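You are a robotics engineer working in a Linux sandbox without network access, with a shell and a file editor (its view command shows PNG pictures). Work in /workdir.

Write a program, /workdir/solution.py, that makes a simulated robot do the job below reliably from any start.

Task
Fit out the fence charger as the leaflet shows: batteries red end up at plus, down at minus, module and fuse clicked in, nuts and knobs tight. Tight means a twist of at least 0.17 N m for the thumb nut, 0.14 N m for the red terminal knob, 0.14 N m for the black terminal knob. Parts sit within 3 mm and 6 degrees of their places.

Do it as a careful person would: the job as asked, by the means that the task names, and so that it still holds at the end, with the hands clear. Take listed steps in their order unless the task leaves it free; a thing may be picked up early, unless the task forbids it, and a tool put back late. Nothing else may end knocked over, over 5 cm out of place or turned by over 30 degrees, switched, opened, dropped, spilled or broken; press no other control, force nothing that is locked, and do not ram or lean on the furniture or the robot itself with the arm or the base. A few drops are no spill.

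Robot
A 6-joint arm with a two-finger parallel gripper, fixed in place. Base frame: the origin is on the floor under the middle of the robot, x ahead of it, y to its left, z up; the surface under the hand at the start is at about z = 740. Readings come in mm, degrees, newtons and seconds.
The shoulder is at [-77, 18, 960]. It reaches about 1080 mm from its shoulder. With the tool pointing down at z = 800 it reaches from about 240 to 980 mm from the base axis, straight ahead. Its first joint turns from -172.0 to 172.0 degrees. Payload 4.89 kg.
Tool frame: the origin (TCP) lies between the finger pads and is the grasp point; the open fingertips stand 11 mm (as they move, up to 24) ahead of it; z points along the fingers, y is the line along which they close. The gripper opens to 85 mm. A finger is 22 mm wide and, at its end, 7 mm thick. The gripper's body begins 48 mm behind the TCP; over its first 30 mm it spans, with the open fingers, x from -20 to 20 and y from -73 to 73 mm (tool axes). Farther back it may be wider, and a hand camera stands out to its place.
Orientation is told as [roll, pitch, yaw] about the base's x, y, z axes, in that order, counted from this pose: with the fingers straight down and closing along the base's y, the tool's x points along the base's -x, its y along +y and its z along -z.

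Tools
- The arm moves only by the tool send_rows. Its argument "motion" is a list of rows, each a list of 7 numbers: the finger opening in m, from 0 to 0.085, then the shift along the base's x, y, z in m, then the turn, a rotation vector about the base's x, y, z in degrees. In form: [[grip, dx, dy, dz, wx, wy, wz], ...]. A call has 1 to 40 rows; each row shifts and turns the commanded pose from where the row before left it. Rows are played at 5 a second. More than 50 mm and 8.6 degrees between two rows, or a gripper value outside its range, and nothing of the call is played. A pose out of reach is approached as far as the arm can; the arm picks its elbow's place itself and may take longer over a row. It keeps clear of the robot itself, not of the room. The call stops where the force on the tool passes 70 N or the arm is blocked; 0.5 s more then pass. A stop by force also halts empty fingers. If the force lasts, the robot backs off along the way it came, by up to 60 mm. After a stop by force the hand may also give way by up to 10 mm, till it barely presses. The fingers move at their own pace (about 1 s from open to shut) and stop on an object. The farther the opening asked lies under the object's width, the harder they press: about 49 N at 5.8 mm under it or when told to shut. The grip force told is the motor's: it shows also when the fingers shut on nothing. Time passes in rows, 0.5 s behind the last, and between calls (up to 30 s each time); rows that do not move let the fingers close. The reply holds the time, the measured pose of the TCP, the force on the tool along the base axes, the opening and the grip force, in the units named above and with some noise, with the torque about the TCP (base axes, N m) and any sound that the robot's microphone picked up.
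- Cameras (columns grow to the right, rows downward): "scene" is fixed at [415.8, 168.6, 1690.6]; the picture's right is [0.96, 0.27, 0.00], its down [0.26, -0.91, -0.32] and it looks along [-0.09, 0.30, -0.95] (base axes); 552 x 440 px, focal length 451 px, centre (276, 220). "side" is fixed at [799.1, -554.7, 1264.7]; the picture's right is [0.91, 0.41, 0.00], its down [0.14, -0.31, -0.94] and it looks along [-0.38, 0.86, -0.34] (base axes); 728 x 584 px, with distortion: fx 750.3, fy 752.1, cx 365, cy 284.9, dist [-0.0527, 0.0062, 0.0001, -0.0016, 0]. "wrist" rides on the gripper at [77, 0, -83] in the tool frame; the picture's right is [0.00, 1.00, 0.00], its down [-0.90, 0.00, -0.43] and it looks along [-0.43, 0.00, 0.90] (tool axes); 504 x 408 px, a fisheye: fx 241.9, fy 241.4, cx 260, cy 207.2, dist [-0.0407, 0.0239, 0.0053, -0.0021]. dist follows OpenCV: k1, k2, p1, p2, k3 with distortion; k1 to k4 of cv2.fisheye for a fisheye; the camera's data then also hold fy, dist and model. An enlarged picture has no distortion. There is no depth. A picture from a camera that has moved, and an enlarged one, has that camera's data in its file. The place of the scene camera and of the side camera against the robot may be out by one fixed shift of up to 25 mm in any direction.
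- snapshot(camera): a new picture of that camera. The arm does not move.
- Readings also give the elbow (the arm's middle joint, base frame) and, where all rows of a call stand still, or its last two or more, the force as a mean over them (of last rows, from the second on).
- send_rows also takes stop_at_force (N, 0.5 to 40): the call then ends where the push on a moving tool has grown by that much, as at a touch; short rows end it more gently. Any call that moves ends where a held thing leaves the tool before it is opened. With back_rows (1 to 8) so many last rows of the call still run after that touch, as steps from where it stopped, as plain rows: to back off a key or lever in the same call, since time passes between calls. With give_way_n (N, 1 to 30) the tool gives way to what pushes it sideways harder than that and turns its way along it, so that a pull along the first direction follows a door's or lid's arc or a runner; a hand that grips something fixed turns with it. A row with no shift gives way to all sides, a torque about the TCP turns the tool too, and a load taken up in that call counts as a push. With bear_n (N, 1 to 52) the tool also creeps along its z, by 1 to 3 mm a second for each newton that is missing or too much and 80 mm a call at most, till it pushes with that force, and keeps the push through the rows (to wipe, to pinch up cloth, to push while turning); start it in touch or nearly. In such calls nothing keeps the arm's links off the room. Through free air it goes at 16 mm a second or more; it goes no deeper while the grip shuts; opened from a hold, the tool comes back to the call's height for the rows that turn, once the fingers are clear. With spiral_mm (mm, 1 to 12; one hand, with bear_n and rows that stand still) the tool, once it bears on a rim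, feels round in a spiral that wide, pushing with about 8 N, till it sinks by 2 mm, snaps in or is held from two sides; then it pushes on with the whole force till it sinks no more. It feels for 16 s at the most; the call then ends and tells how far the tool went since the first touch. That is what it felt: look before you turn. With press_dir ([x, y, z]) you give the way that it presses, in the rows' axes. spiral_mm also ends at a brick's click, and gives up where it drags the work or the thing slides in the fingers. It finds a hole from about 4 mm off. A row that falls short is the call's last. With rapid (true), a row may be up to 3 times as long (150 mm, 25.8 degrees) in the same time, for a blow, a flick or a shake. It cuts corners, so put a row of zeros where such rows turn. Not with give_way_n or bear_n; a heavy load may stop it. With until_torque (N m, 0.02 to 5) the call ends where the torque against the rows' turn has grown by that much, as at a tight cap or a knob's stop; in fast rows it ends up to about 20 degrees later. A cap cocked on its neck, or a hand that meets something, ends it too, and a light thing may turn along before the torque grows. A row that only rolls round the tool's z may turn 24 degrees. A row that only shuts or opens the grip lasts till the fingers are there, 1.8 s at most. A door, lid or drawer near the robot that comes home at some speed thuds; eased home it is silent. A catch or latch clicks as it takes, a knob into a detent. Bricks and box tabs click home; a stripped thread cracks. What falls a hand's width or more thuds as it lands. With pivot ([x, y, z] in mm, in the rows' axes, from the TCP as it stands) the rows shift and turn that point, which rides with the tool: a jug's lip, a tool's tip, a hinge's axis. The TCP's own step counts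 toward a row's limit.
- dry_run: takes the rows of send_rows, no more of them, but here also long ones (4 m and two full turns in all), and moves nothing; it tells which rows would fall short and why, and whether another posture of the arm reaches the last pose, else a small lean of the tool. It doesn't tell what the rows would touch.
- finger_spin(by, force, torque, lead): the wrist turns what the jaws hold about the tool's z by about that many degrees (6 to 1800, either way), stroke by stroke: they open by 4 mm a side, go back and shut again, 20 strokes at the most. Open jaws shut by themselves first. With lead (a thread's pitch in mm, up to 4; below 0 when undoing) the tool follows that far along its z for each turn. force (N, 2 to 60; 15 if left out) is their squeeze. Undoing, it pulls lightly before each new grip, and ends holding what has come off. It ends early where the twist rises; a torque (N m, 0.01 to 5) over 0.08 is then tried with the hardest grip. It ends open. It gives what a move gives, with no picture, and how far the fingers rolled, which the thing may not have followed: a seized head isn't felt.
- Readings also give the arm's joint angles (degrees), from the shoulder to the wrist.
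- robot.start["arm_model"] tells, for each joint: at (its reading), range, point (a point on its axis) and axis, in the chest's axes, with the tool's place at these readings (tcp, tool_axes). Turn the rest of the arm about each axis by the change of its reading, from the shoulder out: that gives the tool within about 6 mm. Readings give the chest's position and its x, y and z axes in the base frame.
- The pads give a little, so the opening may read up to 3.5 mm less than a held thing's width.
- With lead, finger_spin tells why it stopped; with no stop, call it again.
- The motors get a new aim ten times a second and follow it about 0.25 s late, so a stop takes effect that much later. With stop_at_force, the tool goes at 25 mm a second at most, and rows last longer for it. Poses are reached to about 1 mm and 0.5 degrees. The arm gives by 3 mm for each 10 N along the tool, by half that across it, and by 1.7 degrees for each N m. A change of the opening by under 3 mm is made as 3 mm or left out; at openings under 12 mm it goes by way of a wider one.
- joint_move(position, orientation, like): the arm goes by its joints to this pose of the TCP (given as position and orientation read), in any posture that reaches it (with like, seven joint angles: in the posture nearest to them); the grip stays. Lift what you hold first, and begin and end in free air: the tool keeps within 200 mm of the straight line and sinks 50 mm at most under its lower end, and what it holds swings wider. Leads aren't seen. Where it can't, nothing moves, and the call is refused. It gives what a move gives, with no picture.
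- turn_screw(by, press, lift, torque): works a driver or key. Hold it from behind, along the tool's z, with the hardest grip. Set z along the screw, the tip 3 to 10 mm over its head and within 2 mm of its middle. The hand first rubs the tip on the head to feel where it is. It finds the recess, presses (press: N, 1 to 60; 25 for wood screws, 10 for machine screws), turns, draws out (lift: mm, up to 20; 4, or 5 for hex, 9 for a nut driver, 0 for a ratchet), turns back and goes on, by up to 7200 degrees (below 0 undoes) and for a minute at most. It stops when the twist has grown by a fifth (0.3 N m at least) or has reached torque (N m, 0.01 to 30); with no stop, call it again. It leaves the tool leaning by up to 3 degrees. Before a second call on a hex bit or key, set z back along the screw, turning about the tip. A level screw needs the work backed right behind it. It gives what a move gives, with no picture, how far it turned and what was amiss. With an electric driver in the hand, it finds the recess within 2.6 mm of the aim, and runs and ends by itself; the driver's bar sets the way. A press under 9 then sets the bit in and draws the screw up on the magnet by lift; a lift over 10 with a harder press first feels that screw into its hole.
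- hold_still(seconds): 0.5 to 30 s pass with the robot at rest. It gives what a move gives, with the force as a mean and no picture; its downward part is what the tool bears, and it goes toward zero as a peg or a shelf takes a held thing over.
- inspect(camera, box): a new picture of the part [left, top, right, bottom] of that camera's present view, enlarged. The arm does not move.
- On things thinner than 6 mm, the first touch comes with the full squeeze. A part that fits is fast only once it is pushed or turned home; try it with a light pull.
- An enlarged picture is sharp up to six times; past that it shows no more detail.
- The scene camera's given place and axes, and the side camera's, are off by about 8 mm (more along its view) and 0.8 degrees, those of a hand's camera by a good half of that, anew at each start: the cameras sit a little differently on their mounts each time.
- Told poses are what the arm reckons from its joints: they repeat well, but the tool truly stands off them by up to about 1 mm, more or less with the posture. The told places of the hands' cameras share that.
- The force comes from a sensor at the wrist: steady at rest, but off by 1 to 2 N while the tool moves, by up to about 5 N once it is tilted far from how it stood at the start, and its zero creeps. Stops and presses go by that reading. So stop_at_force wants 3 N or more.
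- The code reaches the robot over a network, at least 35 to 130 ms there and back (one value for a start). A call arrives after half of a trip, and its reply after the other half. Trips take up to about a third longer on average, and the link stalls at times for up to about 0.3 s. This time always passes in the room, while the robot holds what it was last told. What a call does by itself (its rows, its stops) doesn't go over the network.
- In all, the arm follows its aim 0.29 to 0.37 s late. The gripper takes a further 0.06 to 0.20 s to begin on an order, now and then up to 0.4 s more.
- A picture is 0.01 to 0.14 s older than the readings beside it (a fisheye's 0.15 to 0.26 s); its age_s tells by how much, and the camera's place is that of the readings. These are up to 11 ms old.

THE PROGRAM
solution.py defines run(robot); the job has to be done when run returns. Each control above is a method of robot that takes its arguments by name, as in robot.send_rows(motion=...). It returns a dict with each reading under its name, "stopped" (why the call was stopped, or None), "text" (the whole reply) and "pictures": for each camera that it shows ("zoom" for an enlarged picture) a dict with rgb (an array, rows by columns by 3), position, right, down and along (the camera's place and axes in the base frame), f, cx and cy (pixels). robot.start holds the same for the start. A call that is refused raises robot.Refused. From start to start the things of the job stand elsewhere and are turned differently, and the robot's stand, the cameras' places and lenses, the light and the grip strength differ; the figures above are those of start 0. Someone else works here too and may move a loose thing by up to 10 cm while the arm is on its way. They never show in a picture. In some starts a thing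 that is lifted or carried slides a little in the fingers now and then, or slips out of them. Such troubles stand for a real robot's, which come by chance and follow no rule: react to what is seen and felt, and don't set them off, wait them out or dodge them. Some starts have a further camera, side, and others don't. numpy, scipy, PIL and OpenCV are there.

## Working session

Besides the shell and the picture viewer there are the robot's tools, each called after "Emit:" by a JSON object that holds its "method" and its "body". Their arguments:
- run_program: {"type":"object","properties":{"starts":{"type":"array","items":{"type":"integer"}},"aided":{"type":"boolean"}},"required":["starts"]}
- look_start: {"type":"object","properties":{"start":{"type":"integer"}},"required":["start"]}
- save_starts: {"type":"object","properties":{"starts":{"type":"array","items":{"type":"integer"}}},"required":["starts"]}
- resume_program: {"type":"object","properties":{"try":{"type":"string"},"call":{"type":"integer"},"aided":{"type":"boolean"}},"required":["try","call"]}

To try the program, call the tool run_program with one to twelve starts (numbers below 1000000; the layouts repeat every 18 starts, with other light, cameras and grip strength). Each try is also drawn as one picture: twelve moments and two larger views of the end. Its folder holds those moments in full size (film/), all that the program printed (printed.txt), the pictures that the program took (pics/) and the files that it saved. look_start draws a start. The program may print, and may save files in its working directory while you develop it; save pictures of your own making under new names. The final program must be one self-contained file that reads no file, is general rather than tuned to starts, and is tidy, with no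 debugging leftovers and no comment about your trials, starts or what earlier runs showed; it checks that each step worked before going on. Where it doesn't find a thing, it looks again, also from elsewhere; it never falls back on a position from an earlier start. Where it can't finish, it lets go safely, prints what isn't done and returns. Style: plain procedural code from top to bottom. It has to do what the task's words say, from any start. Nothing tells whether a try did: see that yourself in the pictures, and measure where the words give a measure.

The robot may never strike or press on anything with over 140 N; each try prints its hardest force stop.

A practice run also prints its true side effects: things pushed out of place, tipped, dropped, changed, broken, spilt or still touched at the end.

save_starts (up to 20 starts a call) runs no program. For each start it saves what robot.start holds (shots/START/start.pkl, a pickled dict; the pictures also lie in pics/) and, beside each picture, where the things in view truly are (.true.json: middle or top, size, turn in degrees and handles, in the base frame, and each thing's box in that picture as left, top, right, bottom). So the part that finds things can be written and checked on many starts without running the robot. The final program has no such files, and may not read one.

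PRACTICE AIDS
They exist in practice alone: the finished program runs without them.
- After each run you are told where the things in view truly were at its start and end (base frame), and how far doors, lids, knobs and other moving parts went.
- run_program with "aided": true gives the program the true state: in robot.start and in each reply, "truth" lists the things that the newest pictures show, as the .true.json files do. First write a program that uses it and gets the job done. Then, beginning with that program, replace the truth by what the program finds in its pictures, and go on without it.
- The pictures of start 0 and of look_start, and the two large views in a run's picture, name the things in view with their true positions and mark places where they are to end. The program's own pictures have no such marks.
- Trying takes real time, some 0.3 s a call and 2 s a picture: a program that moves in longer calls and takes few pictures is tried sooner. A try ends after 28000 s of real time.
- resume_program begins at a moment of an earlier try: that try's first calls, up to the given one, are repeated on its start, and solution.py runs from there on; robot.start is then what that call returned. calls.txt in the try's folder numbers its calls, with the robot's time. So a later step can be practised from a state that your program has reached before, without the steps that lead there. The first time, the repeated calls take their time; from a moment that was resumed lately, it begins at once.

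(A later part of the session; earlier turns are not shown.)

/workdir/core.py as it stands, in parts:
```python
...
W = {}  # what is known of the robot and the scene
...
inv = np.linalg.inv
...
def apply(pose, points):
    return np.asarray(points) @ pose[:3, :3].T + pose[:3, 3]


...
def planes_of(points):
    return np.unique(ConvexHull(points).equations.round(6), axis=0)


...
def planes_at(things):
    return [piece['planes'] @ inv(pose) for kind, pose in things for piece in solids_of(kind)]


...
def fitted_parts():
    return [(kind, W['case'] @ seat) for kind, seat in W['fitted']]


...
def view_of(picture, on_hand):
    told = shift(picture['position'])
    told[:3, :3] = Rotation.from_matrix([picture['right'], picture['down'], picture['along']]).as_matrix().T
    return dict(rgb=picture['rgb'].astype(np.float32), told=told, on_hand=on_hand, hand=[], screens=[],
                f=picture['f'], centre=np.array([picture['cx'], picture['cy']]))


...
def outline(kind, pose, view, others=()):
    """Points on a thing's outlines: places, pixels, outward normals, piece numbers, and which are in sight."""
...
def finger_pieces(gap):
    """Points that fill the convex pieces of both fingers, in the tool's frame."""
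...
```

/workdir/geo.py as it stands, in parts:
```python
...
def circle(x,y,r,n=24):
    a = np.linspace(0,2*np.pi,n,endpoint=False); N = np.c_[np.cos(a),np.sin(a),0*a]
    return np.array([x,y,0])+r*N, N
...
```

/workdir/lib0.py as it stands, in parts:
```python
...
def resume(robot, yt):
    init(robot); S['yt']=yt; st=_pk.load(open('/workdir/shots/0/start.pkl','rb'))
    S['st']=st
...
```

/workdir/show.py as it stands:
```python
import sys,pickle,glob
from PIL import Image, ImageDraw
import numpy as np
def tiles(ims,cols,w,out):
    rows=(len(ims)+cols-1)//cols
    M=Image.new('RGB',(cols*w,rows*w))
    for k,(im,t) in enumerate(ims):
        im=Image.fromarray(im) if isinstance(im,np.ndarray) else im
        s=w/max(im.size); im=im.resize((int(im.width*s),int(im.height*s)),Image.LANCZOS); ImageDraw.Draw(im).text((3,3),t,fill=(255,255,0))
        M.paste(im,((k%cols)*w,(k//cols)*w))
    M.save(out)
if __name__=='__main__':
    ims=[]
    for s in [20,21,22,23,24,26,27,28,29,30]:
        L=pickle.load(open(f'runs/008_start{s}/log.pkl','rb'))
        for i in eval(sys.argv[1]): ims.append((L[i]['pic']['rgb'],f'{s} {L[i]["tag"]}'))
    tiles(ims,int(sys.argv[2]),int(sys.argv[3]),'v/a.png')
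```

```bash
    return send([np.r_[0, 0, 0, angle / count * W['tool'][:3, 2]]] * count + [STILL], **options)


def screw_home(kind, seat):
    """Runs a nut or knob down its thread, stroke by stroke, and tightens it."""
    width = GRIPS[kind][0][0]
    place = (W['case'] @ seat)[:3, 3] + ((3.5 if kind == 'nut' else 6.) + tip_of(width)) * Z
    bounds = obstacles()
    free = [spin for spin in range(-160, 161, 10) if clearance(stance(place, -Z, spin), width + 9, bounds) > 2.5]
    arcs = np.split(free, np.flatnonzero(np.diff(free) > 10) + 1)
    arc = max(arcs, key=len)
    if len(arc) < 5:
        raise RuntimeError(f'there is no room to turn the {kind}')
    first, last = arc[0] + 4, arc[-1] - 4
    W['opening'] = width + 9.
    if W['tool'][2, 2] > -.99 or not first <= spin_of(W['tool']) <= last:
        withdraw(40)
        travel(stance(place + 45 * Z, -Z, first))
    spin = spin_of(W['tool'])
    settle(stance(np.r_[place[:2], W['tool'][2, 3]], -Z, spin))
    if lower(W['tool'][2, 3] - place[2], 5., 4.):
        raise RuntimeError(f'something is in the way of the fingers at the {kind}')
    turned, twist = 0., 0.
    for _ in range(int(4000 / (last - first)) + 2):
        if spin_of(W['tool']) > first + 5:
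            roll(first - spin_of(W['tool']))
        settle(stance(place, -Z, spin_of(W['tool'])))
        zero, rest = W['force'], W['twist']
        jaws(width - 2.5)
        if abs(W['gap'] - width + .3) > 1.5:
            print('  gap', W['gap'])
        begun = spin_of(W['tool'])
        stopped = roll(last - begun, until_torque=.1)
        turned += spin_of(W['tool']) - begun
        print('  stroke', round(turned), 'twist', round(W['twist'] - rest, 3), 'force', (W['force'] - zero).round(1), 'gap', W['gap'], stopped, W['heard'])
        jaws(width + 8)
        if stopped:
            twist = tighten(width, first, last)
            if twist > TIGHT:
                break
    withdraw()
    print('  screwed', kind, round(turned), round(twist, 2))
    if twist < TIGHT:
        raise RuntimeError(f'the {kind} does not come tight')
    return turned


def tighten(width, first, last):
    """Turns on in small steps with the hardest grip; gives the twist reached."""
    if spin_of(W['tool']) > last - 45:
        roll(max(first, last - 70) - spin_of(W['tool']))
    rest = np.mean([note(W['robot'].hold_still(seconds=.5))['wrist_torque'][2] for _ in range(2)])
    jaws(width - 9, pause=1)
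    twist = 0.
    while twist <= TIGHT and spin_of(W['tool']) < last - 3:
        roll(5. if twist < .15 else 2.5)
        twist = W['twist'] - rest
        print('    tighten', round(spin_of(W['tool']), 1), round(twist, 3), W['heard'])
    jaws(width + 8, pause=1)
    return twist


def put_in(kind):
    """Takes the held part to a seat and makes it fast there."""
    placing = line_up()
    seat = placing['seat']
    W['heard'] = ''
    goal, zero = feel_in(placing)
    if kind in ('module', 'fuse'):
        push(46., zero, ENTRY[kind] + 3)
    elif kind in ('battery', 'cover'):
        for _ in range(3):
            left = height_over(goal) - placing['short']
            if left > 1.5:
                ease(zero)
                lower(left, 8.)
                print('  again', round(height_over(goal) - placing['short'], 1), (W['force'] - zero).round(1))
    ease(zero)
    let_go(8 if kind in ('nut', 'red knob', 'black knob') else 6)
    if kind in ('nut', 'red knob', 'black knob'):
        screw_home(kind, seat)
    else:
        withdraw()
    parts = np.vstack(corners_at([(kind, W['case'] @ seat)]))
    height = height_on(kind, seat, hand_view(parts, 60))
    if height is None:
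        height = height_on(kind, seat, look_at(parts.mean(0), 220, 0, 30, 70))
    if height is None:
        raise RuntimeError(f'the {kind} is not on its seat')
    if kind in ('module', 'fuse') and 'snap' not in W['heard'] or kind in ('battery', 'cover') and height > 2.5:
        height = press_home(kind, seat, max(height, 0), 48. if kind in ('module', 'fuse') else 25.)
    W['fitted'].append((kind, seat))
    print('fitted', kind, round(height, 1))


def free_the_hand():
    """Puts a held part back where it came from and lifts the hand clear."""
    if W['tool'][2, 3] < W['table'] + 130:
        if not W['held'] and W['opening'] < W['gap']:
            jaws(W['gap'] + 8)
        withdraw()
    if W['held']:
        set_down(W['held']['origin'])


def fit(kind):
    """Fits one part of this kind, starting afresh whenever something goes amiss."""
    for attempt in range(8):
        try:
            if attempt:
                free_the_hand()
                refind_case()
            thing = find(kind)
            grip, rest = plan_for(thing)
            print(kind, 'at', place_of(thing).round(), round(thing['score'], 2), 'grip', grip['width'], grip['opening'], round(grip['cost'], 1), 'rest', rest is not None)
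            pick_up(thing, grip)
            if rest is not None:
                set_down(rest)
                continue
            put_in(kind)
            return
        except RuntimeError as trouble:
            print(f'Trying again: {trouble}.')
    raise LookupError(f'the {kind} could not be fitted')


# ------------------------------------------------------------------ the job

ORDER = ['battery'] * 6 + ['cover', 'nut', 'nut', 'module', 'fuse', 'red knob', 'black knob']


def begin(robot):
    W.clear()
    W.update(robot=robot, mount=np.eye(4), table=740., wood=np.float32([.39, -.44, 4.5]), heard='', held=None,
             things=[], fitted=[], felt=[], bare={}, ends=[-300., 300.], lens=robot.start['pictures']['wrist'],
             shoulder=np.array(robot.start['chest position']) + robot.start['arm_model']['point'][0])
    note(robot.start)
    W['opening'] = min(85., W['gap'])
    W['camera'] = inv(W['tool']) @ view_of(W['lens'], True)['told']
    W['case'] = W['bench'] = W['leaflet'] = shift(-1000 * Z)


def run(robot):
    begin(robot)
    try:
        find_case()
        calibrate()
        survey(SURVEY[:3])
        for kind in ORDER:
            fit(kind)
    except (RuntimeError, LookupError, robot.Refused) as trouble:
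        print(f'Stopped: {trouble}.')
    free_the_hand()
    print('not done:', ORDER[len(W['fitted']):])
E
python - <<'E'
s=open('/workdir/p1.py').read()
s=s.replace("import cv2\n","import functools\nimport itertools\n\nimport cv2\n",1)
s=s.replace("def plus_bores(view):","def plus_bores(view, case):").replace("pixels = project(view, apply(W['case'], rings))","pixels = project(view, apply(case, rings))")
open('/workdir/p1.py','w').write(s)
E
cat p1.py p2.py > core.py; python -c "import core"
```

```text
runs/008_start19:
calls.txt
film
film.png
log.pkl
pics
printed.txt
solution.py
truth.json
truth_end.json

runs/008_start19/pics:
000_scene.json
000_scene.png
000_side.json
000_side.png
000_wrist.json
000_wrist.png
002_zoom.json
002_zoom.png
005_zoom.json
005_zoom.png
008_zoom.json
008_zoom.png
010_zoom.json
010_zoom.png
013_zoom.json
013_zoom.png
015_zoom.json
015_zoom.png
1 2.9 s send_rows
2 3.0 s inspect
3 6.7 s send_rows
4 6.8 s inspect
5 13.1 s send_rows
push 10.6 34.8 [489.0, 436.5, 824.6] [0.0, -35.2, 44.3] [-1.5, -4.37, 15.93] -0.01 44.0  {'heard': 'snap'}  29
push 6.4 70.8 [458.9, 484.3, 821.3] [-0.2, 0.0, -46.0] [-2.77, -3.56, 15.8] 0.0 8.9  {'heard': 'snap'}  65
```

```bash
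cd /workdir && grep -oh "'mean[a-z _]*'" runs/00[2-7]_start0/printed.txt | sort | uniq -c; cat > dev.py <<'E'
"""Development wrapper: logs calls and state."""
import pickle,time,copy,builtins,traceback,sys,os
import numpy as np
import core
from core import W
LOG=[]; N=[0]; T0=[time.time()]; CLOCK=[0.]
def state():
    s={k:v for k,v in W.items() if k not in('robot','lens','things')}
    s['things']=[dict(t,view=None) for t in W.get('things',[])]
    return copy.deepcopy(s)
class Proxy:
    def __init__(s,robot): s.r=robot; s.start=robot.start; s.Refused=robot.Refused
    def __getattr__(s,name):
        f=getattr(s.r,name)
        def call(**k):
            r=f(**k); N[0]+=1; CLOCK[0]=r.get('clock',CLOCK[0])
            e=dict(n=N[0],name=name,args={a:b for a,b in k.items() if a!='motion'},rows=len(k.get('motion',[])),reply={a:b for a,b in r.items() if a not in('pictures','text')},by=[x.name for x in traceback.extract_stack()[-5:-1]])
            if name in('inspect','snapshot'): e['state']=state()
            if r.get('stopped') or r.get('heard'): e['text']=r['text']
            LOG.append(e); return r
        return call
def go(robot,resume=None):
    out=open('log.txt','w')
    def pr(*a):
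        line=f'{N[0]} {CLOCK[0]:.0f}s '+' '.join(str(x) for x in a); out.write(line+'\n'); out.flush()
        if str(a[0]).startswith(('Trying','Stopped','not done','Not done','Done')): builtins.print(line)
    core.print=pr
    np.set_printoptions(suppress=True,precision=2,linewidth=200)
    fit=core.fit
    def logged(*a):
        LOG.append(dict(n=N[0],name='fit',state=state())); pr('== fit',a); pickle.dump(LOG,open('log.pkl','wb')); return fit(*a)
    core.fit=logged
    p=Proxy(robot); LOG.append(dict(n=0,name='start',reply={'truth':robot.start.get('truth')}))
    try:
        if resume: resume(p)
        else: core.run(p)
    except Exception:
        pr('Stopped: CRASH',traceback.format_exc()[-900:])
    finally:
        LOG.append(dict(n=N[0],name='end',state=state())); pickle.dump(LOG,open('log.pkl','wb')); core.fit=fit
        builtins.print('calls',N[0],'clock',CLOCK[0],'real',round(time.time()-T0[0]),'cpu',round(time.process_time()))
E
cat > solution.py <<'E'
import sys; sys.path.insert(0,'/workdir')
import dev
def run(robot): dev.go(robot)
E
```

```text
     67 'mean force'
```

Emit:
{"method": "run_program", "body": {"starts": [0,1], "aided": true}}

```text
start 0: the program ran to its end; ended at 1463 s after 898 calls; force stops 0; side effects: none; picture: runs/009_start0/film.png
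truly, at the start (base frame, mm): fence charger case middle [393.0, 506.0, 785.0], turned -46.0 degrees; battery middle [114.0, 713.0, 762.0], turned -45.0 degrees; battery middle [153.0, 672.0, 762.0], turned -45.0 degrees; battery middle [192.0, 633.0, 762.0], turned -45.0 degrees; battery middle [179.0, 778.0, 762.0], turned -45.0 degrees; battery middle [219.0, 738.0, 762.0], turned -45.0 degrees; battery middle [257.0, 698.0, 762.0], turned -45.0 degrees; battery cover middle [456.0, 234.0, 761.0], turned 145.0 degrees; thumb nut middle [149.0, 567.0, 747.0], turned -100.0 degrees; thumb nut middle [215.0, 529.0, 747.0], turned -35.0 degrees; red terminal knob middle [231.0, 434.0, 751.0], turned 68.0 degrees; black terminal knob middle [319.0, 424.0, 751.0], turned 8.0 degrees; pulse module middle [548.0, 535.0, 755.0], turned 50.0 degrees; blade fuse middle [523.0, 346.0, 762.0], turned -45.0 degrees
truly, at the end (base frame, mm): fence charger case middle [393.0, 507.0, 785.0], turned -46.0 degrees; battery middle [335.0, 601.0, 779.0], turned -154.0 degrees; battery middle [301.0, 568.0, 779.0], turned 147.0 degrees; battery middle [368.0, 566.0, 779.0], turned 147.0 degrees; battery middle [334.0, 533.0, 779.0], turned -173.0 degrees; battery middle [401.0, 533.0, 779.0], turned 161.0 degrees; battery middle [367.0, 500.0, 779.0], turned 134.0 degrees; battery cover middle [351.0, 550.0, 809.0], turned -46.0 degrees; thumb nut middle [298.0, 605.0, 821.0], turned -133.0 degrees; thumb nut middle [404.0, 495.0, 821.0], turned -67.0 degrees; red terminal knob middle [411.0, 433.0, 799.0], turned 68.0 degrees; black terminal knob middle [450.0, 392.0, 799.0], turned -24.0 degrees; pulse module middle [497.0, 445.0, 802.0], turned 134.0 degrees; blade fuse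 middle [459.0, 484.0, 795.0], turned -46.0 degrees; leaflet middle [607.0, 714.0, 873.0], turned -43.0 degrees
801 1297s Trying again: the black knob is no longer where it was.
898 1463s not done: []
calls 898 clock 1463.2 real 1457 cpu 31

start 1: the program ran to its end; ended at 621 s after 386 calls; force stops 0; side effects: none; picture: runs/009_start1/film.png
truly, at the start (base frame, mm): fence charger case middle [282.0, 615.0, 785.0], turned 122.0 degrees; battery middle [8.0, 819.0, 762.0], turned -45.0 degrees; battery middle [47.0, 778.0, 762.0], turned -45.0 degrees; battery middle [86.0, 739.0, 762.0], turned -45.0 degrees; battery middle [73.0, 884.0, 762.0], turned -45.0 degrees; battery middle [113.0, 844.0, 762.0], turned -45.0 degrees; battery middle [151.0, 804.0, 762.0], turned -45.0 degrees; battery cover middle [579.0, 353.0, 761.0], turned -98.0 degrees; thumb nut middle [151.0, 488.0, 747.0], turned -83.0 degrees; thumb nut middle [182.0, 451.0, 747.0], turned -44.0 degrees; red terminal knob middle [239.0, 457.0, 751.0], turned 20.0 degrees; black terminal knob middle [342.0, 404.0, 751.0], turned -21.0 degrees; pulse module middle [504.0, 562.0, 755.0], turned -136.0 degrees; blade fuse middle [422.0, 383.0, 744.0], turned 56.0 degrees
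truly, at the end (base frame, mm): fence charger case middle [282.0, 615.0, 785.0], turned 122.0 degrees; battery middle [268.0, 592.0, 779.0], turned 150.0 degrees; battery middle [358.0, 537.0, 779.0], turned 159.0 degrees; battery middle [309.0, 617.0, 779.0], turned 178.0 degrees; battery middle [318.0, 512.0, 779.0], turned 131.0 degrees; battery middle [334.0, 576.0, 779.0], turned 167.0 degrees; battery middle [294.0, 552.0, 779.0], turned 161.0 degrees; battery cover middle [579.0, 355.0, 761.0], turned -97.0 degrees; thumb nut middle [151.0, 488.0, 747.0], turned -83.0 degrees; thumb nut middle [182.0, 451.0, 747.0], turned -44.0 degrees; red terminal knob middle [239.0, 457.0, 751.0], turned 20.0 degrees; black terminal knob middle [342.0, 404.0, 751.0], turned -21.0 degrees; pulse module middle [504.0, 562.0, 755.0], turned -136.0 degrees; blade fuse middle [422.0, 383.0, 744.0], turned 56.0 degrees; pillar middle [746.0, 300.0, 834.0], turned -45.0 degrees; tree spindle middle [668.0, 173.0, 854.0], turned -45.0 degrees
191 325s Trying again: the case is no longer where it was.
217 364s Trying again: the case is no longer where it was.
244 405s Trying again: the case is no longer where it was.
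270 444s Trying again: the case is no longer where it was.
297 485s Trying again: the case is no longer where it was.
324 526s Trying again: the case is no longer where it was.
351 567s Trying again: the case is no longer where it was.
377 607s Trying again: the case is no longer where it was.
377 607s Stopped: the cover could not be fitted.
386 620s not done: ['cover', 'nut', 'nut', 'module', 'fuse', 'red knob', 'black knob']
calls 386 clock 620.5 real 363 cpu 22
```

```bash
cd /workdir && grep -v "tighten\|stroke" runs/009_start0/log.txt | cut -c1-150
```

```text
13 22s leaflet 0.5367175779960764
15 25s leaflet 0.616197750812
21 37s calibrated 0.8483050847457627 touch error -0.23528651058279593
27 50s == fit ('battery',)
29 53s battery at [204. 645. 762.] 0.93 grip 33 41 2.4 rest False
31 60s   close look [-0.5 -0.3  0.  -0.   0.  -0.1] 0.83
40 74s   gripped battery gap 32.7 force [-0.1 -1.9  1.8] touched False
43 83s   case [-0.14 -0.57  0.    0.    0.   -0.03] 0.69
44 83s   hold [-2.  -0.1  1.9] [-0.  -1.1  0.1] 0.78
48 93s   try 0 in by 28.3 force [0.6 0.3 0.5] off [0.4 0.1] 
51 97s   seen battery height -0.4 score 0.67
51 97s fitted battery -0.4
51 97s == fit ('battery',)
53 100s battery at [102. 702. 762.] 0.86 grip 33 41 2.0 rest False
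55 104s   close look [ 0.3 -0.6  0.   0.  -0.   0.3] 0.65
64 119s   gripped battery gap 32.7 force [-1.5 -1.2  2.1] touched False
67 127s   case [-0.82 -0.04  0.    0.    0.    0.12] 0.87
68 127s   hold [ 1.4 -0.6  0. ] [-0. -1.  0.] 0.94
72 138s   try 0 in by 28.3 force [0.  0.4 0.6] off [-0.2  0.2] 
73 139s   again 0.0 [ 0.3 -0.   0.5]
76 142s   seen battery height 0.7 score 0.99
76 142s fitted battery 0.7
76 142s == fit ('battery',)
78 147s battery at [165. 685. 762.] 0.86 grip 33 49 1.1 rest False
80 155s   close look [-0.6  0.1  0.  -0.   0.  -0.1] 0.84
89 170s   gripped battery gap 32.7 force [-0.6 -1.3  1.2] touched False
92 178s   case [ 0.1  -0.19  0.    0.    0.   -0.08] 0.73
93 178s   hold [-0.8  0.2  1.2] [0.  0.4 0.5] 0.92
97 188s   try 0 in by 29.0 force [0.5 0.2 0.6] off [0.1 0.3] 
100 192s   seen battery height 0.1 score 0.75
100 192s fitted battery 0.1
100 192s == fit ('battery',)
102 195s battery at [269. 710. 762.] 0.86 grip 33 41 2.3 rest False
104 201s   close look [-0.2 -0.3  0.  -0.  -0.  -0.1] 0.85
113 216s   gripped battery gap 32.7 force [-0.3 -1.1  1.7] touched False
116 225s   case [0.33 0.44 0.   0.   0.   0.05] 0.6
117 225s   hold [-1.1  0.   1.1] [-0.   0.4  0.2] 0.8
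121 235s   try 0 in by 28.6 force [-0.2 -0.2 -1. ] off [1.2 0.1] 
124 238s   seen battery height 0.2 score 0.56
124 238s fitted battery 0.2
124 238s == fit ('battery',)
126 241s battery at [207. 728. 762.] 0.87 grip 33 41 1.8 rest False
128 245s   close look [ 0.2 -0.8  0.  -0.  -0.   0.4] 0.71
137 260s   gripped battery gap 32.7 force [-0.4 -0.7  1.2] touched False
140 268s   case [-0.12  0.49  0.    0.    0.   -0.03] 0.64
141 268s   hold [ 1.  -0.6 -0.2] [ 0.  -0.7  0.1] 0.89
145 278s   try 0 in by 29.2 force [-0.5 -1.  -0.1] off [0.2 0.4] 
148 281s   seen battery height -25.8 score 0.0
150 287s   seen battery height 0.5 score 0.89
150 287s fitted battery 0.5
150 287s == fit ('battery',)
152 290s battery at [168. 767. 762.] 0.82 grip 33 49 0.5 rest False
154 294s   close look [-0.1 -0.8  0.   0.  -0.   0.4] 0.7
163 309s   gripped battery gap 32.7 force [-0.6 -0.7  1.3] touched False
166 318s   case [ 0.05 -0.46  0.    0.    0.   -0.02] 0.84
167 318s   hold [1.  0.1 0.4] [ 0.   0.4 -0. ] 0.93
171 324s   try 0 in by 4.2 force [ 0.1 -1.  -0.6] off [-0.4 -0.2] 
172 328s   again 0.1 [-0.1 -0.5 -0.2]
175 332s   seen battery height -35.6 score 0.0
177 336s   seen battery height -0.6 score 0.89
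177 336s fitted battery -0.6
177 336s == fit ('cover',)
179 340s cover at [456. 235. 753.] 0.98 grip 14 30 0.2 rest False
181 344s   close look [-0.5 -0.3  0.   0.   0.   0. ] 1.0
190 358s   gripped cover gap 14.0 force [0.1 0.1 0.3] touched False
193 367s   case [0.76 0.26 0.   0.   0.   0.05] 1.0
194 367s   hold [-1.2 -0.5 -0.5] [ 0.  -0.1  0.1] 0.95
198 376s   try 0 in by 17.9 force [-0.   0.1  2.2] off [0.3 0.1] 
203 382s   seen cover height 0.8 score 0.88
203 382s fitted cover 0.8
203 382s == fit ('nut',)
205 385s nut at [215. 530. 749.] 0.85 grip 24 40 0.0 rest False
207 388s   close look [ 0.4  0.   0.   0.   0.  -0.5] 0.92
216 402s   gripped nut gap 24.3 force [ 0.2  0.2 -0.7] touched False
219 407s   case [-0.05 -0.03  0.    0.    0.   -0.11] 0.9
220 407s   hold [0.  0.4 0.4] [-0.  -0.1  0. ] 0.91
224 414s   try 0 in by 9.8 force [ 0.5 -0.2 -0.6] off [-0.2 -0.1] 
309 544s   gap 27.5
449 735s   screwed nut 1649 0.42
450 735s   seen nut height 0.2 score 0.77
450 735s fitted nut 0.2
450 735s == fit ('nut',)
452 739s nut at [149. 568. 749.] 0.85 grip 24 40 0.0 rest False
454 742s   close look [ 0.7 -0.1  0.   0.   0.   2.8] 0.86
463 756s   gripped nut gap 24.3 force [ 0.6 -0.1  0. ] touched False
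466 760s   case [-0.25 -0.43  0.    0.    0.    0.01] 0.66
467 760s   hold [ 0.2 -0.3  0. ] [ 0.  -0.2 -0. ] 0.85
470 767s   try 0 in by 9.5 force [-0.4 -0.2  0.5] off [-0.2 -0.2] 
639 1016s   screwed nut 1885 0.3
640 1016s   seen nut height -1.2 score 0.98
640 1016s fitted nut -1.2
640 1016s == fit ('module',)
642 1020s module at [552. 533. 755.] 0.8 grip 44 60 2.2 rest False
644 1025s   close look [-0.3 -0.6  0.   0.  -0.   0.1] 0.94
653 1039s   gripped module gap 44.0 force [ 0.2 -0.7 -0.1] touched False
656 1046s   case [0.03 0.65 0.   0.   0.   0.15] 0.87
657 1046s   hold [-1.2  0.4  0.8] [ 0.  -0.5  0.1] 0.91
661 1053s   try 0 in by 1.9 force [0.1 0.9 1.3] off [0.3 0.8] 
662 1054s     push 0.4 [1.9 2.  4.3] 
663 1056s     push 1.6 [0.3 1.5 7.3] 
664 1058s     push 3.0 [0.6 0.6 9.4] 
665 1059s     push 3.5 [-0.   0.4 13.1] 
666 1061s     push 3.9 [-0.   0.1 16.1] 
667 1063s     push 5.1 [-0.1 -0.1 19.9] 
668 1064s     push 8.6 [ 1.2  0.9 17.1] snap
677 1076s   seen module height -0.4 score 0.78
677 1076s fitted module -0.4
677 1076s == fit ('fuse',)
679 1079s fuse at [523. 347. 767.] 0.74 grip 9 25 0.3 rest False
681 1084s   close look [-0.4 -0.   0.   0.   0.   0.4] 0.57
690 1098s   gripped fuse gap 8.9 force [ 0.6  0.2 -0. ] touched False
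693 1103s   case [-0.2   0.83  0.    0.    0.   -0.29] 0.91
694 1103s   hold [-0.7  0.3  0.1] [-0.  -2.8  0.2] 0.7
698 1110s   try 0 in by 1.9 force [-0.1  0.1  1.9] off [-0.2  0.1] 
699 1111s     push 0.1 [-0.8 -0.4  5. ] 
700 1113s     push 0.5 [-1.4 -1.6  9. ] 
701 1115s     push 2.5 [-2.2 -1.4 10. ] 
702 1116s     push 3.2 [-2.8 -1.8 13. ] 
703 1118s     push 3.9 [-3.7 -2.5 17.2] 
704 1120s     push 4.3 [-2.2 -2.  19.4] 
705 1121s     push 7.5 [-1.2 -1.2 16.8] snap
711 1128s   seen fuse height 1.8 score 0.71
711 1128s fitted fuse 1.8
711 1128s == fit ('red knob',)
713 1133s red knob at [231. 435. 756.] 1.0 grip 25 41 0.0 rest False
715 1135s   close look [ 0.4 -0.4  0.   0.   0.  -2.4] 0.99
724 1150s   gripped red knob gap 24.8 force [ 0.6 -0.2  0.6] touched False
727 1154s   case [ 0.88 -0.71  0.    0.    0.   -0.  ] 0.88
728 1154s   hold [ 0.8 -0.2 -1.3] [-0.  -0.1  0. ] 0.88
732 1162s   try 0 in by 8.7 force [-0.1 -0.4  0.7] off [-0.1 -0.4] 
796 1290s   screwed red knob 2150 0.44
797 1290s   seen red knob height -0.4 score 0.7
797 1290s fitted red knob -0.4
797 1290s == fit ('black knob',)
799 1295s black knob at [320. 425. 756.] 0.66 grip 25 41 0.0 rest False
801 1297s   close look [-7.6 -7.6  0.   0.   0.   0. ] 0.0
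801 1297s Trying again: the black knob is no longer where it was.
804 1302s   case [-0.97 -0.03  0.    0.    0.    0.17] 0.6
806 1304s black knob at [300. 475. 756.] 0.57 grip 25 41 0.0 rest False
808 1306s   close look [ 0.9  0.1  0.   0.   0.  -0.2] 0.62
817 1321s   gripped black knob gap 25.1 force [ 0.2 -0.2  0.4] touched False
820 1325s   case [0.52 0.64 0.   0.   0.   0.02] 0.95
821 1325s   hold [ 0.7  0.3 -0.7] [ 0. -0. -0.] 0.82
825 1332s   try 0 in by 9.0 force [-0.9 -1.3  2.7] off [-0.2 -0.1] 
897 1463s   screwed black knob 2165 0.31
898 1463s   seen black knob height 0.1 score 0.56
898 1463s fitted black knob 0.1
898 1463s not done: []
```

View /workdir/runs/009_start0/film.png

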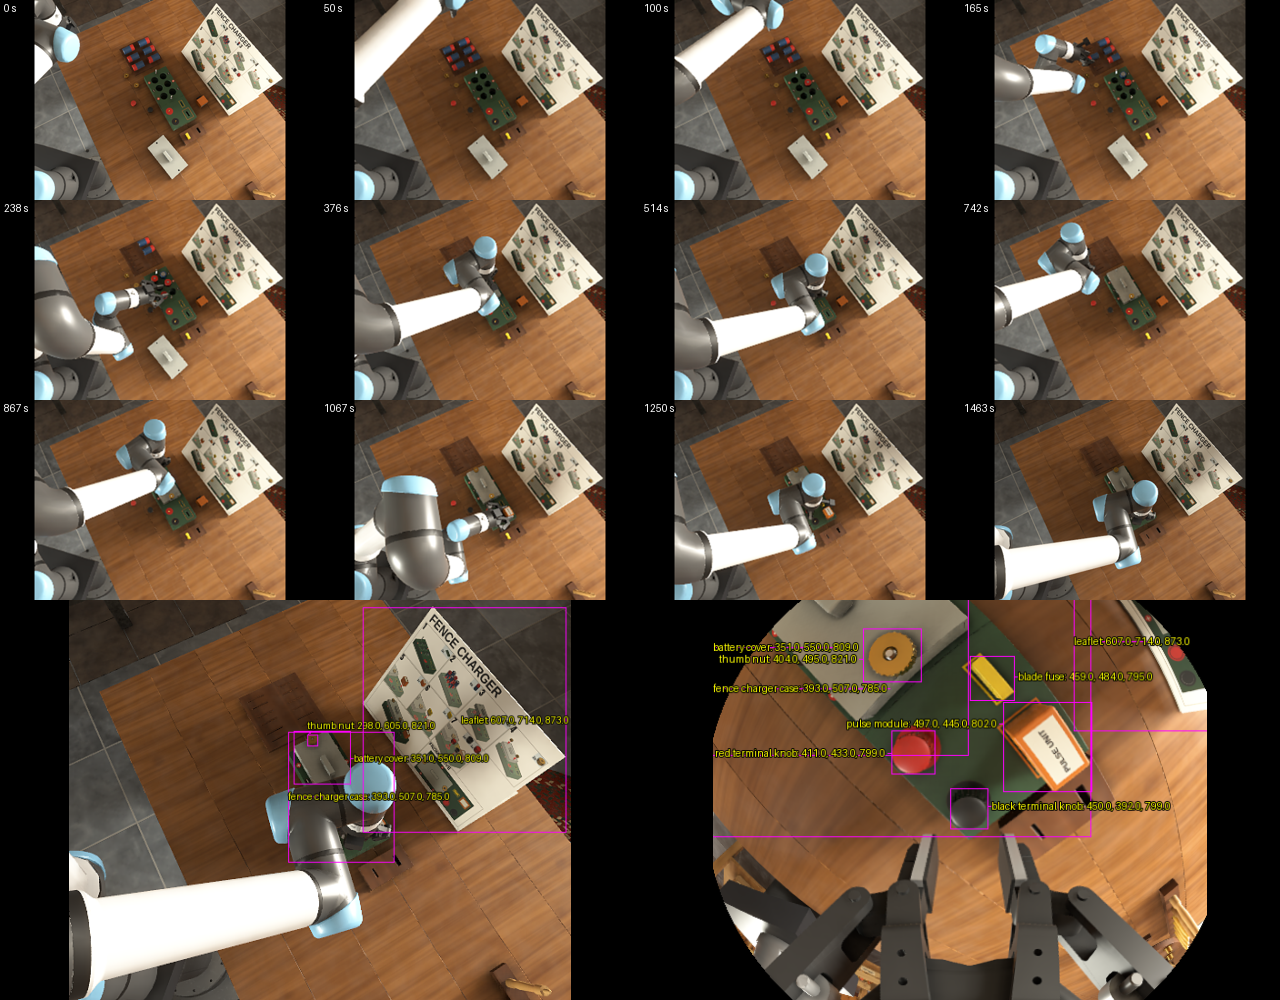

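```bash
cd /workdir && grep "tighten\|stroke\|screwed\|gap 27" runs/009_start0/log.txt | cut -c1-130 | awk 'NR<=34 || (NR>=92 && NR<=104)'; echo ...; grep "tighten\|stroke\|screwed" runs/009_start0/log.txt | cut -c1-130 | tail -42; grep -v "tighten\|stroke" runs/009_start1/log.txt | cut -c1-130 | grep "case\|leaflet\|calib\|try\|seen" | head -40
```

```text
235 433s   stroke 311 twist 0.0 force [-0.4  0.1 -0.2] gap 22.7 None 
242 447s   stroke 503 twist 0.0 force [0.1 0.4 0.2] gap 23.5 stopped in row 9: the held thing left the tool; the commanded pose is
247 454s     tighten 39.4 -0.005 
248 455s     tighten 44.4 0.005 
249 456s     tighten 49.3 0.015 
250 458s     tighten 54.5 0.015 
251 459s     tighten 59.5 0.025 
252 460s     tighten 64.5 0.005 
253 461s     tighten 69.6 0.025 
254 462s     tighten 74.4 0.035 
255 464s     tighten 79.5 0.015 
256 465s     tighten 84.7 0.005 
257 466s     tighten 89.6 0.035 
258 467s     tighten 94.6 0.005 
259 468s     tighten 99.4 0.025 
260 470s     tighten 104.6 0.015 
261 471s     tighten 109.6 0.025 
262 472s     tighten 114.6 0.015 
263 473s     tighten 119.6 0.015 
264 474s     tighten 124.6 0.005 
265 476s     tighten 129.6 0.015 
266 477s     tighten 134.5 0.025 
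267 478s     tighten 139.6 0.015 
268 479s     tighten 144.4 0.005 
269 480s     tighten 149.8 0.005 
270 482s     tighten 154.4 0.015 
277 495s   stroke 797 twist 0.02 force [-1.1  1.1  0.1] gap 22.7 stopped in row 13: the held thing left the tool; the commanded po
283 503s     tighten 90.9 0.005 
284 504s     tighten 96.0 0.025 
285 506s     tighten 100.8 0.025 
286 507s     tighten 105.9 0.015 
287 508s     tighten 110.9 0.015 
288 509s     tighten 115.8 0.005 
289 511s     tighten 120.8 0.025 
362 611s     tighten 84.2 0.01 
363 612s     tighten 89.0 0.03 
364 613s     tighten 94.3 0.01 
365 614s     tighten 99.1 0.01 
366 616s     tighten 104.2 0.02 
367 617s     tighten 109.0 0.03 
368 618s     tighten 114.2 0.03 
369 619s     tighten 119.0 0.02 
370 620s     tighten 124.3 -0.03 
371 622s     tighten 129.1 0.02 
372 623s     tighten 134.1 0.03 
373 624s     tighten 139.3 0.02 
374 625s     tighten 143.8 0.01 
...
623 994s   stroke 1885 twist -0.12 force [-0.5 -0.3  0.8] gap 22.7 stopped in row 14: the torque grew by the amount asked; the com
629 1002s     tighten 90.3 0.115 
630 1004s     tighten 95.3 0.185 
631 1005s     tighten 97.9 0.225 
632 1006s     tighten 100.3 0.205 
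633 1007s     tighten 103.0 0.135 
634 1008s     tighten 108.0 0.105 
635 1010s     tighten 113.2 -0.145 
636 1012s     tighten 117.9 0.075 
637 1013s     tighten 122.6 0.295 
639 1016s   screwed nut 1885 0.3
743 1182s   stroke 312 twist 0.03 force [ 1.1  0.5 -4.3] gap 24.8 None 
750 1199s   stroke 624 twist 0.04 force [ 2.9 -4.  -0.1] gap 24.8 None 
757 1213s   stroke 936 twist 0.02 force [ 2.1 -2.9  0.2] gap 24.8 None 
764 1228s   stroke 1248 twist 0.02 force [ 0.  -4.5 -0.1] gap 24.8 None 
771 1244s   stroke 1560 twist -0.01 force [ 1.5 -2.9 -1.7] gap 24.8 None 
778 1259s   stroke 1873 twist 0.0 force [ 0.  -0.1 -2.7] gap 24.8 None 
785 1275s   stroke 2150 twist -0.18 force [ 0.4  0.9 -0.7] gap 25.1 stopped in row 14: the torque grew by the amount asked; the co
791 1283s     tighten 90.4 0.245 
792 1284s     tighten 92.8 0.245 
793 1286s     tighten 95.5 0.245 
794 1287s     tighten 97.4 0.445 
796 1290s   screwed red knob 2150 0.44
837 1352s   stroke 312 twist 0.04 force [-0.5 -0.5 -0.6] gap 24.8 None 
844 1366s   stroke 625 twist 0.02 force [ 0.8  0.3 -0.3] gap 24.8 None 
851 1381s   stroke 936 twist 0.04 force [ 1.5 -4.4 -0.7] gap 24.8 None 
858 1397s   stroke 1248 twist 0.0 force [ 0.8  0.8 -3.8] gap 25.1 None 
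865 1411s   stroke 1560 twist 0.07 force [ 1.4 -3.9 -0.4] gap 25.1 None 
872 1425s   stroke 1873 twist 0.04 force [ 1.1 -1.3 -0.1] gap 25.1 None 
879 1439s   stroke 2165 twist -0.09 force [-0.1  0.7  0.3] gap 24.8 stopped in row 14: the torque grew by the amount asked; the co
885 1448s     tighten 90.8 0.12 
886 1449s     tighten 96.0 0.17 
887 1450s     tighten 98.3 0.18 
888 1452s     tighten 100.7 0.23 
889 1453s     tighten 103.2 0.2 
890 1454s     tighten 105.7 0.21 
891 1455s     tighten 107.9 0.23 
892 1456s     tighten 110.8 0.22 
893 1458s     tighten 113.2 0.23 
894 1459s     tighten 115.6 0.24 
895 1460s     tighten 117.9 0.31 
897 1463s   screwed black knob 2165 0.31
13 20s leaflet 0.5499476179611074
15 22s leaflet 0.5051981871477981
17 25s leaflet 0.6125232852611807
23 37s calibrated 0.8498705780845557 touch error -0.476024626861431
45 74s   case [ 0.99  0.16  0.    0.    0.   -0.03] 0.97
50 84s   try 0 in by 28.7 force [-0.   0.2 -0. ] off [ 0.  -0.2] 
53 86s   seen battery height 0.8 score 0.86
69 120s   case [-1.28  0.27  0.    0.    0.   -0.04] 0.76
74 129s   try 0 in by 28.3 force [0.  0.1 0.1] off [-0.2 -0.1] 
77 132s   seen battery height -1.3 score 0.66
93 161s   case [-0.15 -1.14  0.    0.    0.    0.05] 0.74
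98 171s   try 0 in by 28.8 force [-0.8  0.8  0.8] off [-0.1 -0. ] 
101 174s   seen battery height -0.7 score 0.77
117 203s   case [-0.32  0.48  0.    0.    0.   -0.04] 0.73
122 212s   try 0 in by 28.5 force [-0.1  0.3 -0. ] off [0.4 0.3] 
125 215s   seen battery height -1.1 score 0.75
141 242s   case [1.38 0.05 0.   0.   0.   0.09] 0.9
146 251s   try 0 in by 24.6 force [-0.1  0.8 -0.3] off [ 0.8 -0.1] 
149 254s   seen battery height -22.9 score 0.0
151 259s   seen battery height -1.9 score 0.91
167 290s   case [-1.68 -0.29  0.    0.    0.   -0.08] 0.62
172 298s   try 0 in by 25.2 force [ 0.1 -0.2  0.6] off [0.6 0.3] 
175 301s   seen battery height -0.8 score 0.6
191 325s   case [0. 0. 0. 0. 0. 0.] 0.0
191 325s Trying again: the case is no longer where it was.
201 340s   case [ 0.65  0.07  0.    0.    0.   -0.1 ] 0.84
217 364s   case [ 0.  0.  0.  0.  0. -0.] 0.0
217 364s Trying again: the case is no longer where it was.
228 381s   case [ 0.03  0.08  0.    0.    0.   -0.04] 0.83
244 405s   case [0. 0. 0. 0. 0. 0.] 0.0
244 405s Trying again: the case is no longer where it was.
254 420s   case [-0.01 -0.5   0.    0.    0.    0.01] 0.84
270 444s   case [0. 0. 0. 0. 0. 0.] 0.0
270 444s Trying again: the case is no longer where it was.
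281 461s   case [ 0.26  0.27  0.    0.    0.   -0.01] 0.82
297 485s   case [ 0.  0.  0.  0.  0. -0.] 0.0
297 485s Trying again: the case is no longer where it was.
308 502s   case [-0.31  0.11  0.    0.    0.   -0.02] 0.83
324 526s   case [ 0.  0.  0.  0.  0. -0.] 0.0
324 526s Trying again: the case is no longer where it was.
```

```bash
cd /workdir && cat > dbg.py <<'E'
import pickle,json,glob,sys,numpy as np,cv2
from PIL import Image
import core
from core import *
from show import tiles
np.set_printoptions(suppress=True,precision=2,linewidth=200)
def load(run):
    d=glob.glob(f'runs/{run}')[0] if '_' in run else None
    L=pickle.load(open(d+'/log.pkl','rb')); return d,L
def view(d,L,n):
    e=[e for e in L if e['n']==n and 'state' in e and e['name'] in('inspect','snapshot')][0]
    f=sorted(glob.glob(f'{d}/pics/{n:03d}_*.png'))[0]; j=json.load(open(f[:-4]+'.json'))
    j['rgb']=np.array(Image.open(f).convert('RGB')); W.clear(); W.update(e['state'])
    v=view_of(j,'zoom' in f); v['hand']=[apply(W['tool'],p) for p in finger_pieces(round(W['gap']))]; v['screens']=[planes_of(p) for p in v['hand']]
    v['truth']=e['reply'].get('truth'); v['im']=j['rgb'].copy(); v['by']=e['by']; return v
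def draw(v,kind,pose,col=(0,255,255),others=()):
    _,u,_,_,seen=outline(kind,pose,v,others)
    for q in u[seen]: cv2.circle(v['im'],tuple(np.round(q*4).astype(int)),4,col,-1,shift=2)
def after(L,n): return [e for e in L if e['n']>=n and 'state' in e and (e['n']>n or e['name'] in('fit','end'))][0]['state']
def overlay(d,L,n):
    v=view(d,L,n); s=after(L,n); held=[(W['held']['kind'],W['tool']@inv(s['held']['hold'] if s['held'] else W['held']['hold']))] if W['held'] else []
    o=planes_at(fitted_parts()+held)
    draw(v,'case',s['case'],others=o); draw(v,'leaflet',s['leaflet'],(255,0,0),planes_at([('case',s['case'])]))
    for k,p in held: draw(v,k,p,(255,255,0))
    for t in s['things']: draw(v,t['kind'],t['pose'],(255,0,255))
    return v['im'],f'{d[5:]} {n} {v["by"][-2]}'
if __name__=='__main__':
    ims=[]
    for a in sys.argv[2:]:
        r,ns=a.split(':'); d,L=load(r)
        ims+=[overlay(d,L,int(n)) for n in ns.split(',')]
    tiles(ims,min(4,len(ims)),int(sys.argv[1]),'v/a.png')
E
ls runs/009_start0/pics | head -12 | tr '\n' ' '; python dbg.py 400 009_start0:13,15,43,116,466,804,694,681 009_start1:13,15,167,191; python - <<'E'
import pickle
L=pickle.load(open('/workdir/runs/009_start0/log.pkl','rb'))
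t=0
for e in L:
    if 'rows' in e:
        r=e['reply']
        if 31<=e['n']<=41 or 228<=e['n']<=250 or 743<=e['n']<=750: print(e['n'],e['by'][-3:],e['rows'],round(r.get('clock',t)-t,1),r.get('finger_gap'),r.get('grip_force'),r.get('position'))
        t=r.get('clock',t)
E
```

```text
000_scene.json 000_scene.png 000_side.json 000_side.png 000_wrist.json 000_wrist.png 001_scene.json 001_scene.png 003_zoom.json 003_zoom.png 006_zoom.json 006_zoom.png 31 ['fit', 'pick_up', 'hand_view'] 0 0.0 None None None
32 ['settle', 'move', 'send'] 2 1.5 41.6 0.0 [173.7, 616.3, 814.5]
33 ['settle', 'move', 'send'] 2 1.2 41.6 0.1 [174.8, 616.6, 814.6]
34 ['settle', 'move', 'send'] 2 1.2 41.6 0.1 [173.8, 616.4, 814.8]
35 ['pick_up', 'lower', 'send'] 10 2.8 41.6 0.1 [173.9, 616.5, 782.8]
36 ['settle', 'move', 'send'] 2 1.2 41.6 0.1 [174.6, 616.5, 782.6]
37 ['settle', 'move', 'send'] 2 1.2 41.6 0.1 [174.7, 616.5, 782.7]
38 ['settle', 'move', 'send'] 2 1.2 41.6 0.1 [173.6, 616.3, 782.8]
39 ['pick_up', 'lower', 'send'] 6 2.0 41.6 0.0 [173.6, 616.3, 778.7]
40 ['pick_up', 'jaws', 'send'] 3 1.8 32.7 40.3 [173.6, 616.1, 778.8]
41 ['fit', 'pick_up', 'send'] 7 2.2 32.7 40.4 [173.8, 616.5, 835.7]
228 ['settle', 'move', 'send'] 2 1.3 32.1 0.0 [404.0, 494.6, 846.5]
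229 ['screw_home', 'lower', 'send'] 4 1.6 32.1 0.0 [404.0, 494.6, 840.7]
230 ['screw_home', 'roll', 'send'] 8 2.4 32.1 0.2 [404.2, 494.6, 840.8]
231 ['settle', 'move', 'send'] 2 1.2 32.1 0.2 [403.7, 495.3, 841.6]
232 ['settle', 'move', 'send'] 2 1.2 32.1 0.0 [403.8, 495.2, 841.7]
233 ['settle', 'move', 'send'] 2 1.2 32.1 0.1 [403.8, 495.2, 841.6]
234 ['screw_home', 'jaws', 'send'] 1 1.2 22.7 1.2 [404.3, 494.4, 841.9]
235 ['screw_home', 'roll', 'send'] 14 4.4 22.7 1.8 [403.7, 494.0, 840.9]
236 ['screw_home', 'jaws', 'send'] 1 1.3 32.4 0.0 [403.7, 494.0, 840.9]
237 ['screw_home', 'roll', 'send'] 14 3.6 32.4 0.1 [403.9, 494.9, 841.4]
238 ['settle', 'move', 'send'] 2 1.2 32.4 0.1 [403.8, 494.9, 841.4]
239 ['settle', 'move', 'send'] 2 1.2 32.4 0.1 [403.8, 494.9, 841.4]
240 ['settle', 'move', 'send'] 2 1.2 32.4 0.2 [403.9, 494.9, 841.4]
241 ['screw_home', 'jaws', 'send'] 1 2.1 23.2 16.3 [404.1, 494.4, 841.4]
242 ['screw_home', 'roll', 'send'] 15 3.0 23.5 16.0 [405.0, 494.4, 841.6]
243 ['screw_home', 'jaws', 'send'] 1 1.2 32.7 0.1 [405.0, 494.4, 841.6]
244 ['put_in', 'screw_home', 'tighten'] 0 1.2 32.7 0.1 [405.0, 494.3, 841.6]
245 ['put_in', 'screw_home', 'tighten'] 0 1.1 32.7 0.1 [405.0, 494.3, 841.6]
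246 ['tighten', 'jaws', 'send'] 2 2.3 23.5 47.9 [405.0, 494.3, 841.7]
247 ['tighten', 'roll', 'send'] 2 1.4 23.5 48.2 [405.0, 494.2, 841.6]
248 ['tighten', 'roll', 'send'] 2 1.2 23.5 48.5 [405.0, 494.1, 841.6]
249 ['tighten', 'roll', 'send'] 2 1.2 23.5 48.5 [405.0, 494.0, 841.6]
250 ['tighten', 'roll', 'send'] 2 1.3 23.5 48.0 [405.0, 493.9, 841.6]
743 ['screw_home', 'roll', 'send'] 14 5.7 24.8 17.1 [411.3, 432.7, 816.6]
744 ['screw_home', 'jaws', 'send'] 1 2.8 33.2 0.1 [411.4, 432.5, 817.9]
745 ['screw_home', 'roll', 'send'] 15 3.8 33.2 0.1 [411.4, 432.5, 817.9]
746 ['settle', 'move', 'send'] 2 1.2 33.2 0.0 [411.0, 433.6, 817.7]
747 ['settle', 'move', 'send'] 2 1.2 33.2 0.0 [411.4, 432.5, 817.7]
748 ['settle', 'move', 'send'] 2 1.2 33.2 0.1 [410.8, 433.1, 816.8]
749 ['screw_home', 'jaws', 'send'] 1 1.5 24.8 16.9 [411.4, 432.4, 817.1]
750 ['screw_home', 'roll', 'send'] 15 5.4 24.8 16.3 [411.2, 432.3, 816.2]Traceback (most recent call last):
  File "/workdir/dbg.py", line 31, in <module>
    ims+=[overlay(d,L,int(n)) for n in ns.split(',')]
          ~~~~~~~^^^^^^^^^^^^
  File "/workdir/dbg.py", line 21, in overlay
    v=view(d,L,n); s=after(L,n); held=[(W['held']['kind'],W['tool']@inv(s['held']['hold'] if s['held'] else W['held']['hold']))] if W['held'] else []
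  File "/workdir/dbg.py", line 12, in view
    f=sorted(glob.glob(f'{d}/pics/{n:03d}_*.png'))[0]; j=json.load(open(f[:-4]+'.json'))
      ~~~~~~~~~~~~~~~~~~~~~~~~~~~~~~~~~~~~~~~~~~~~^^^
IndexError: list index out of range
```

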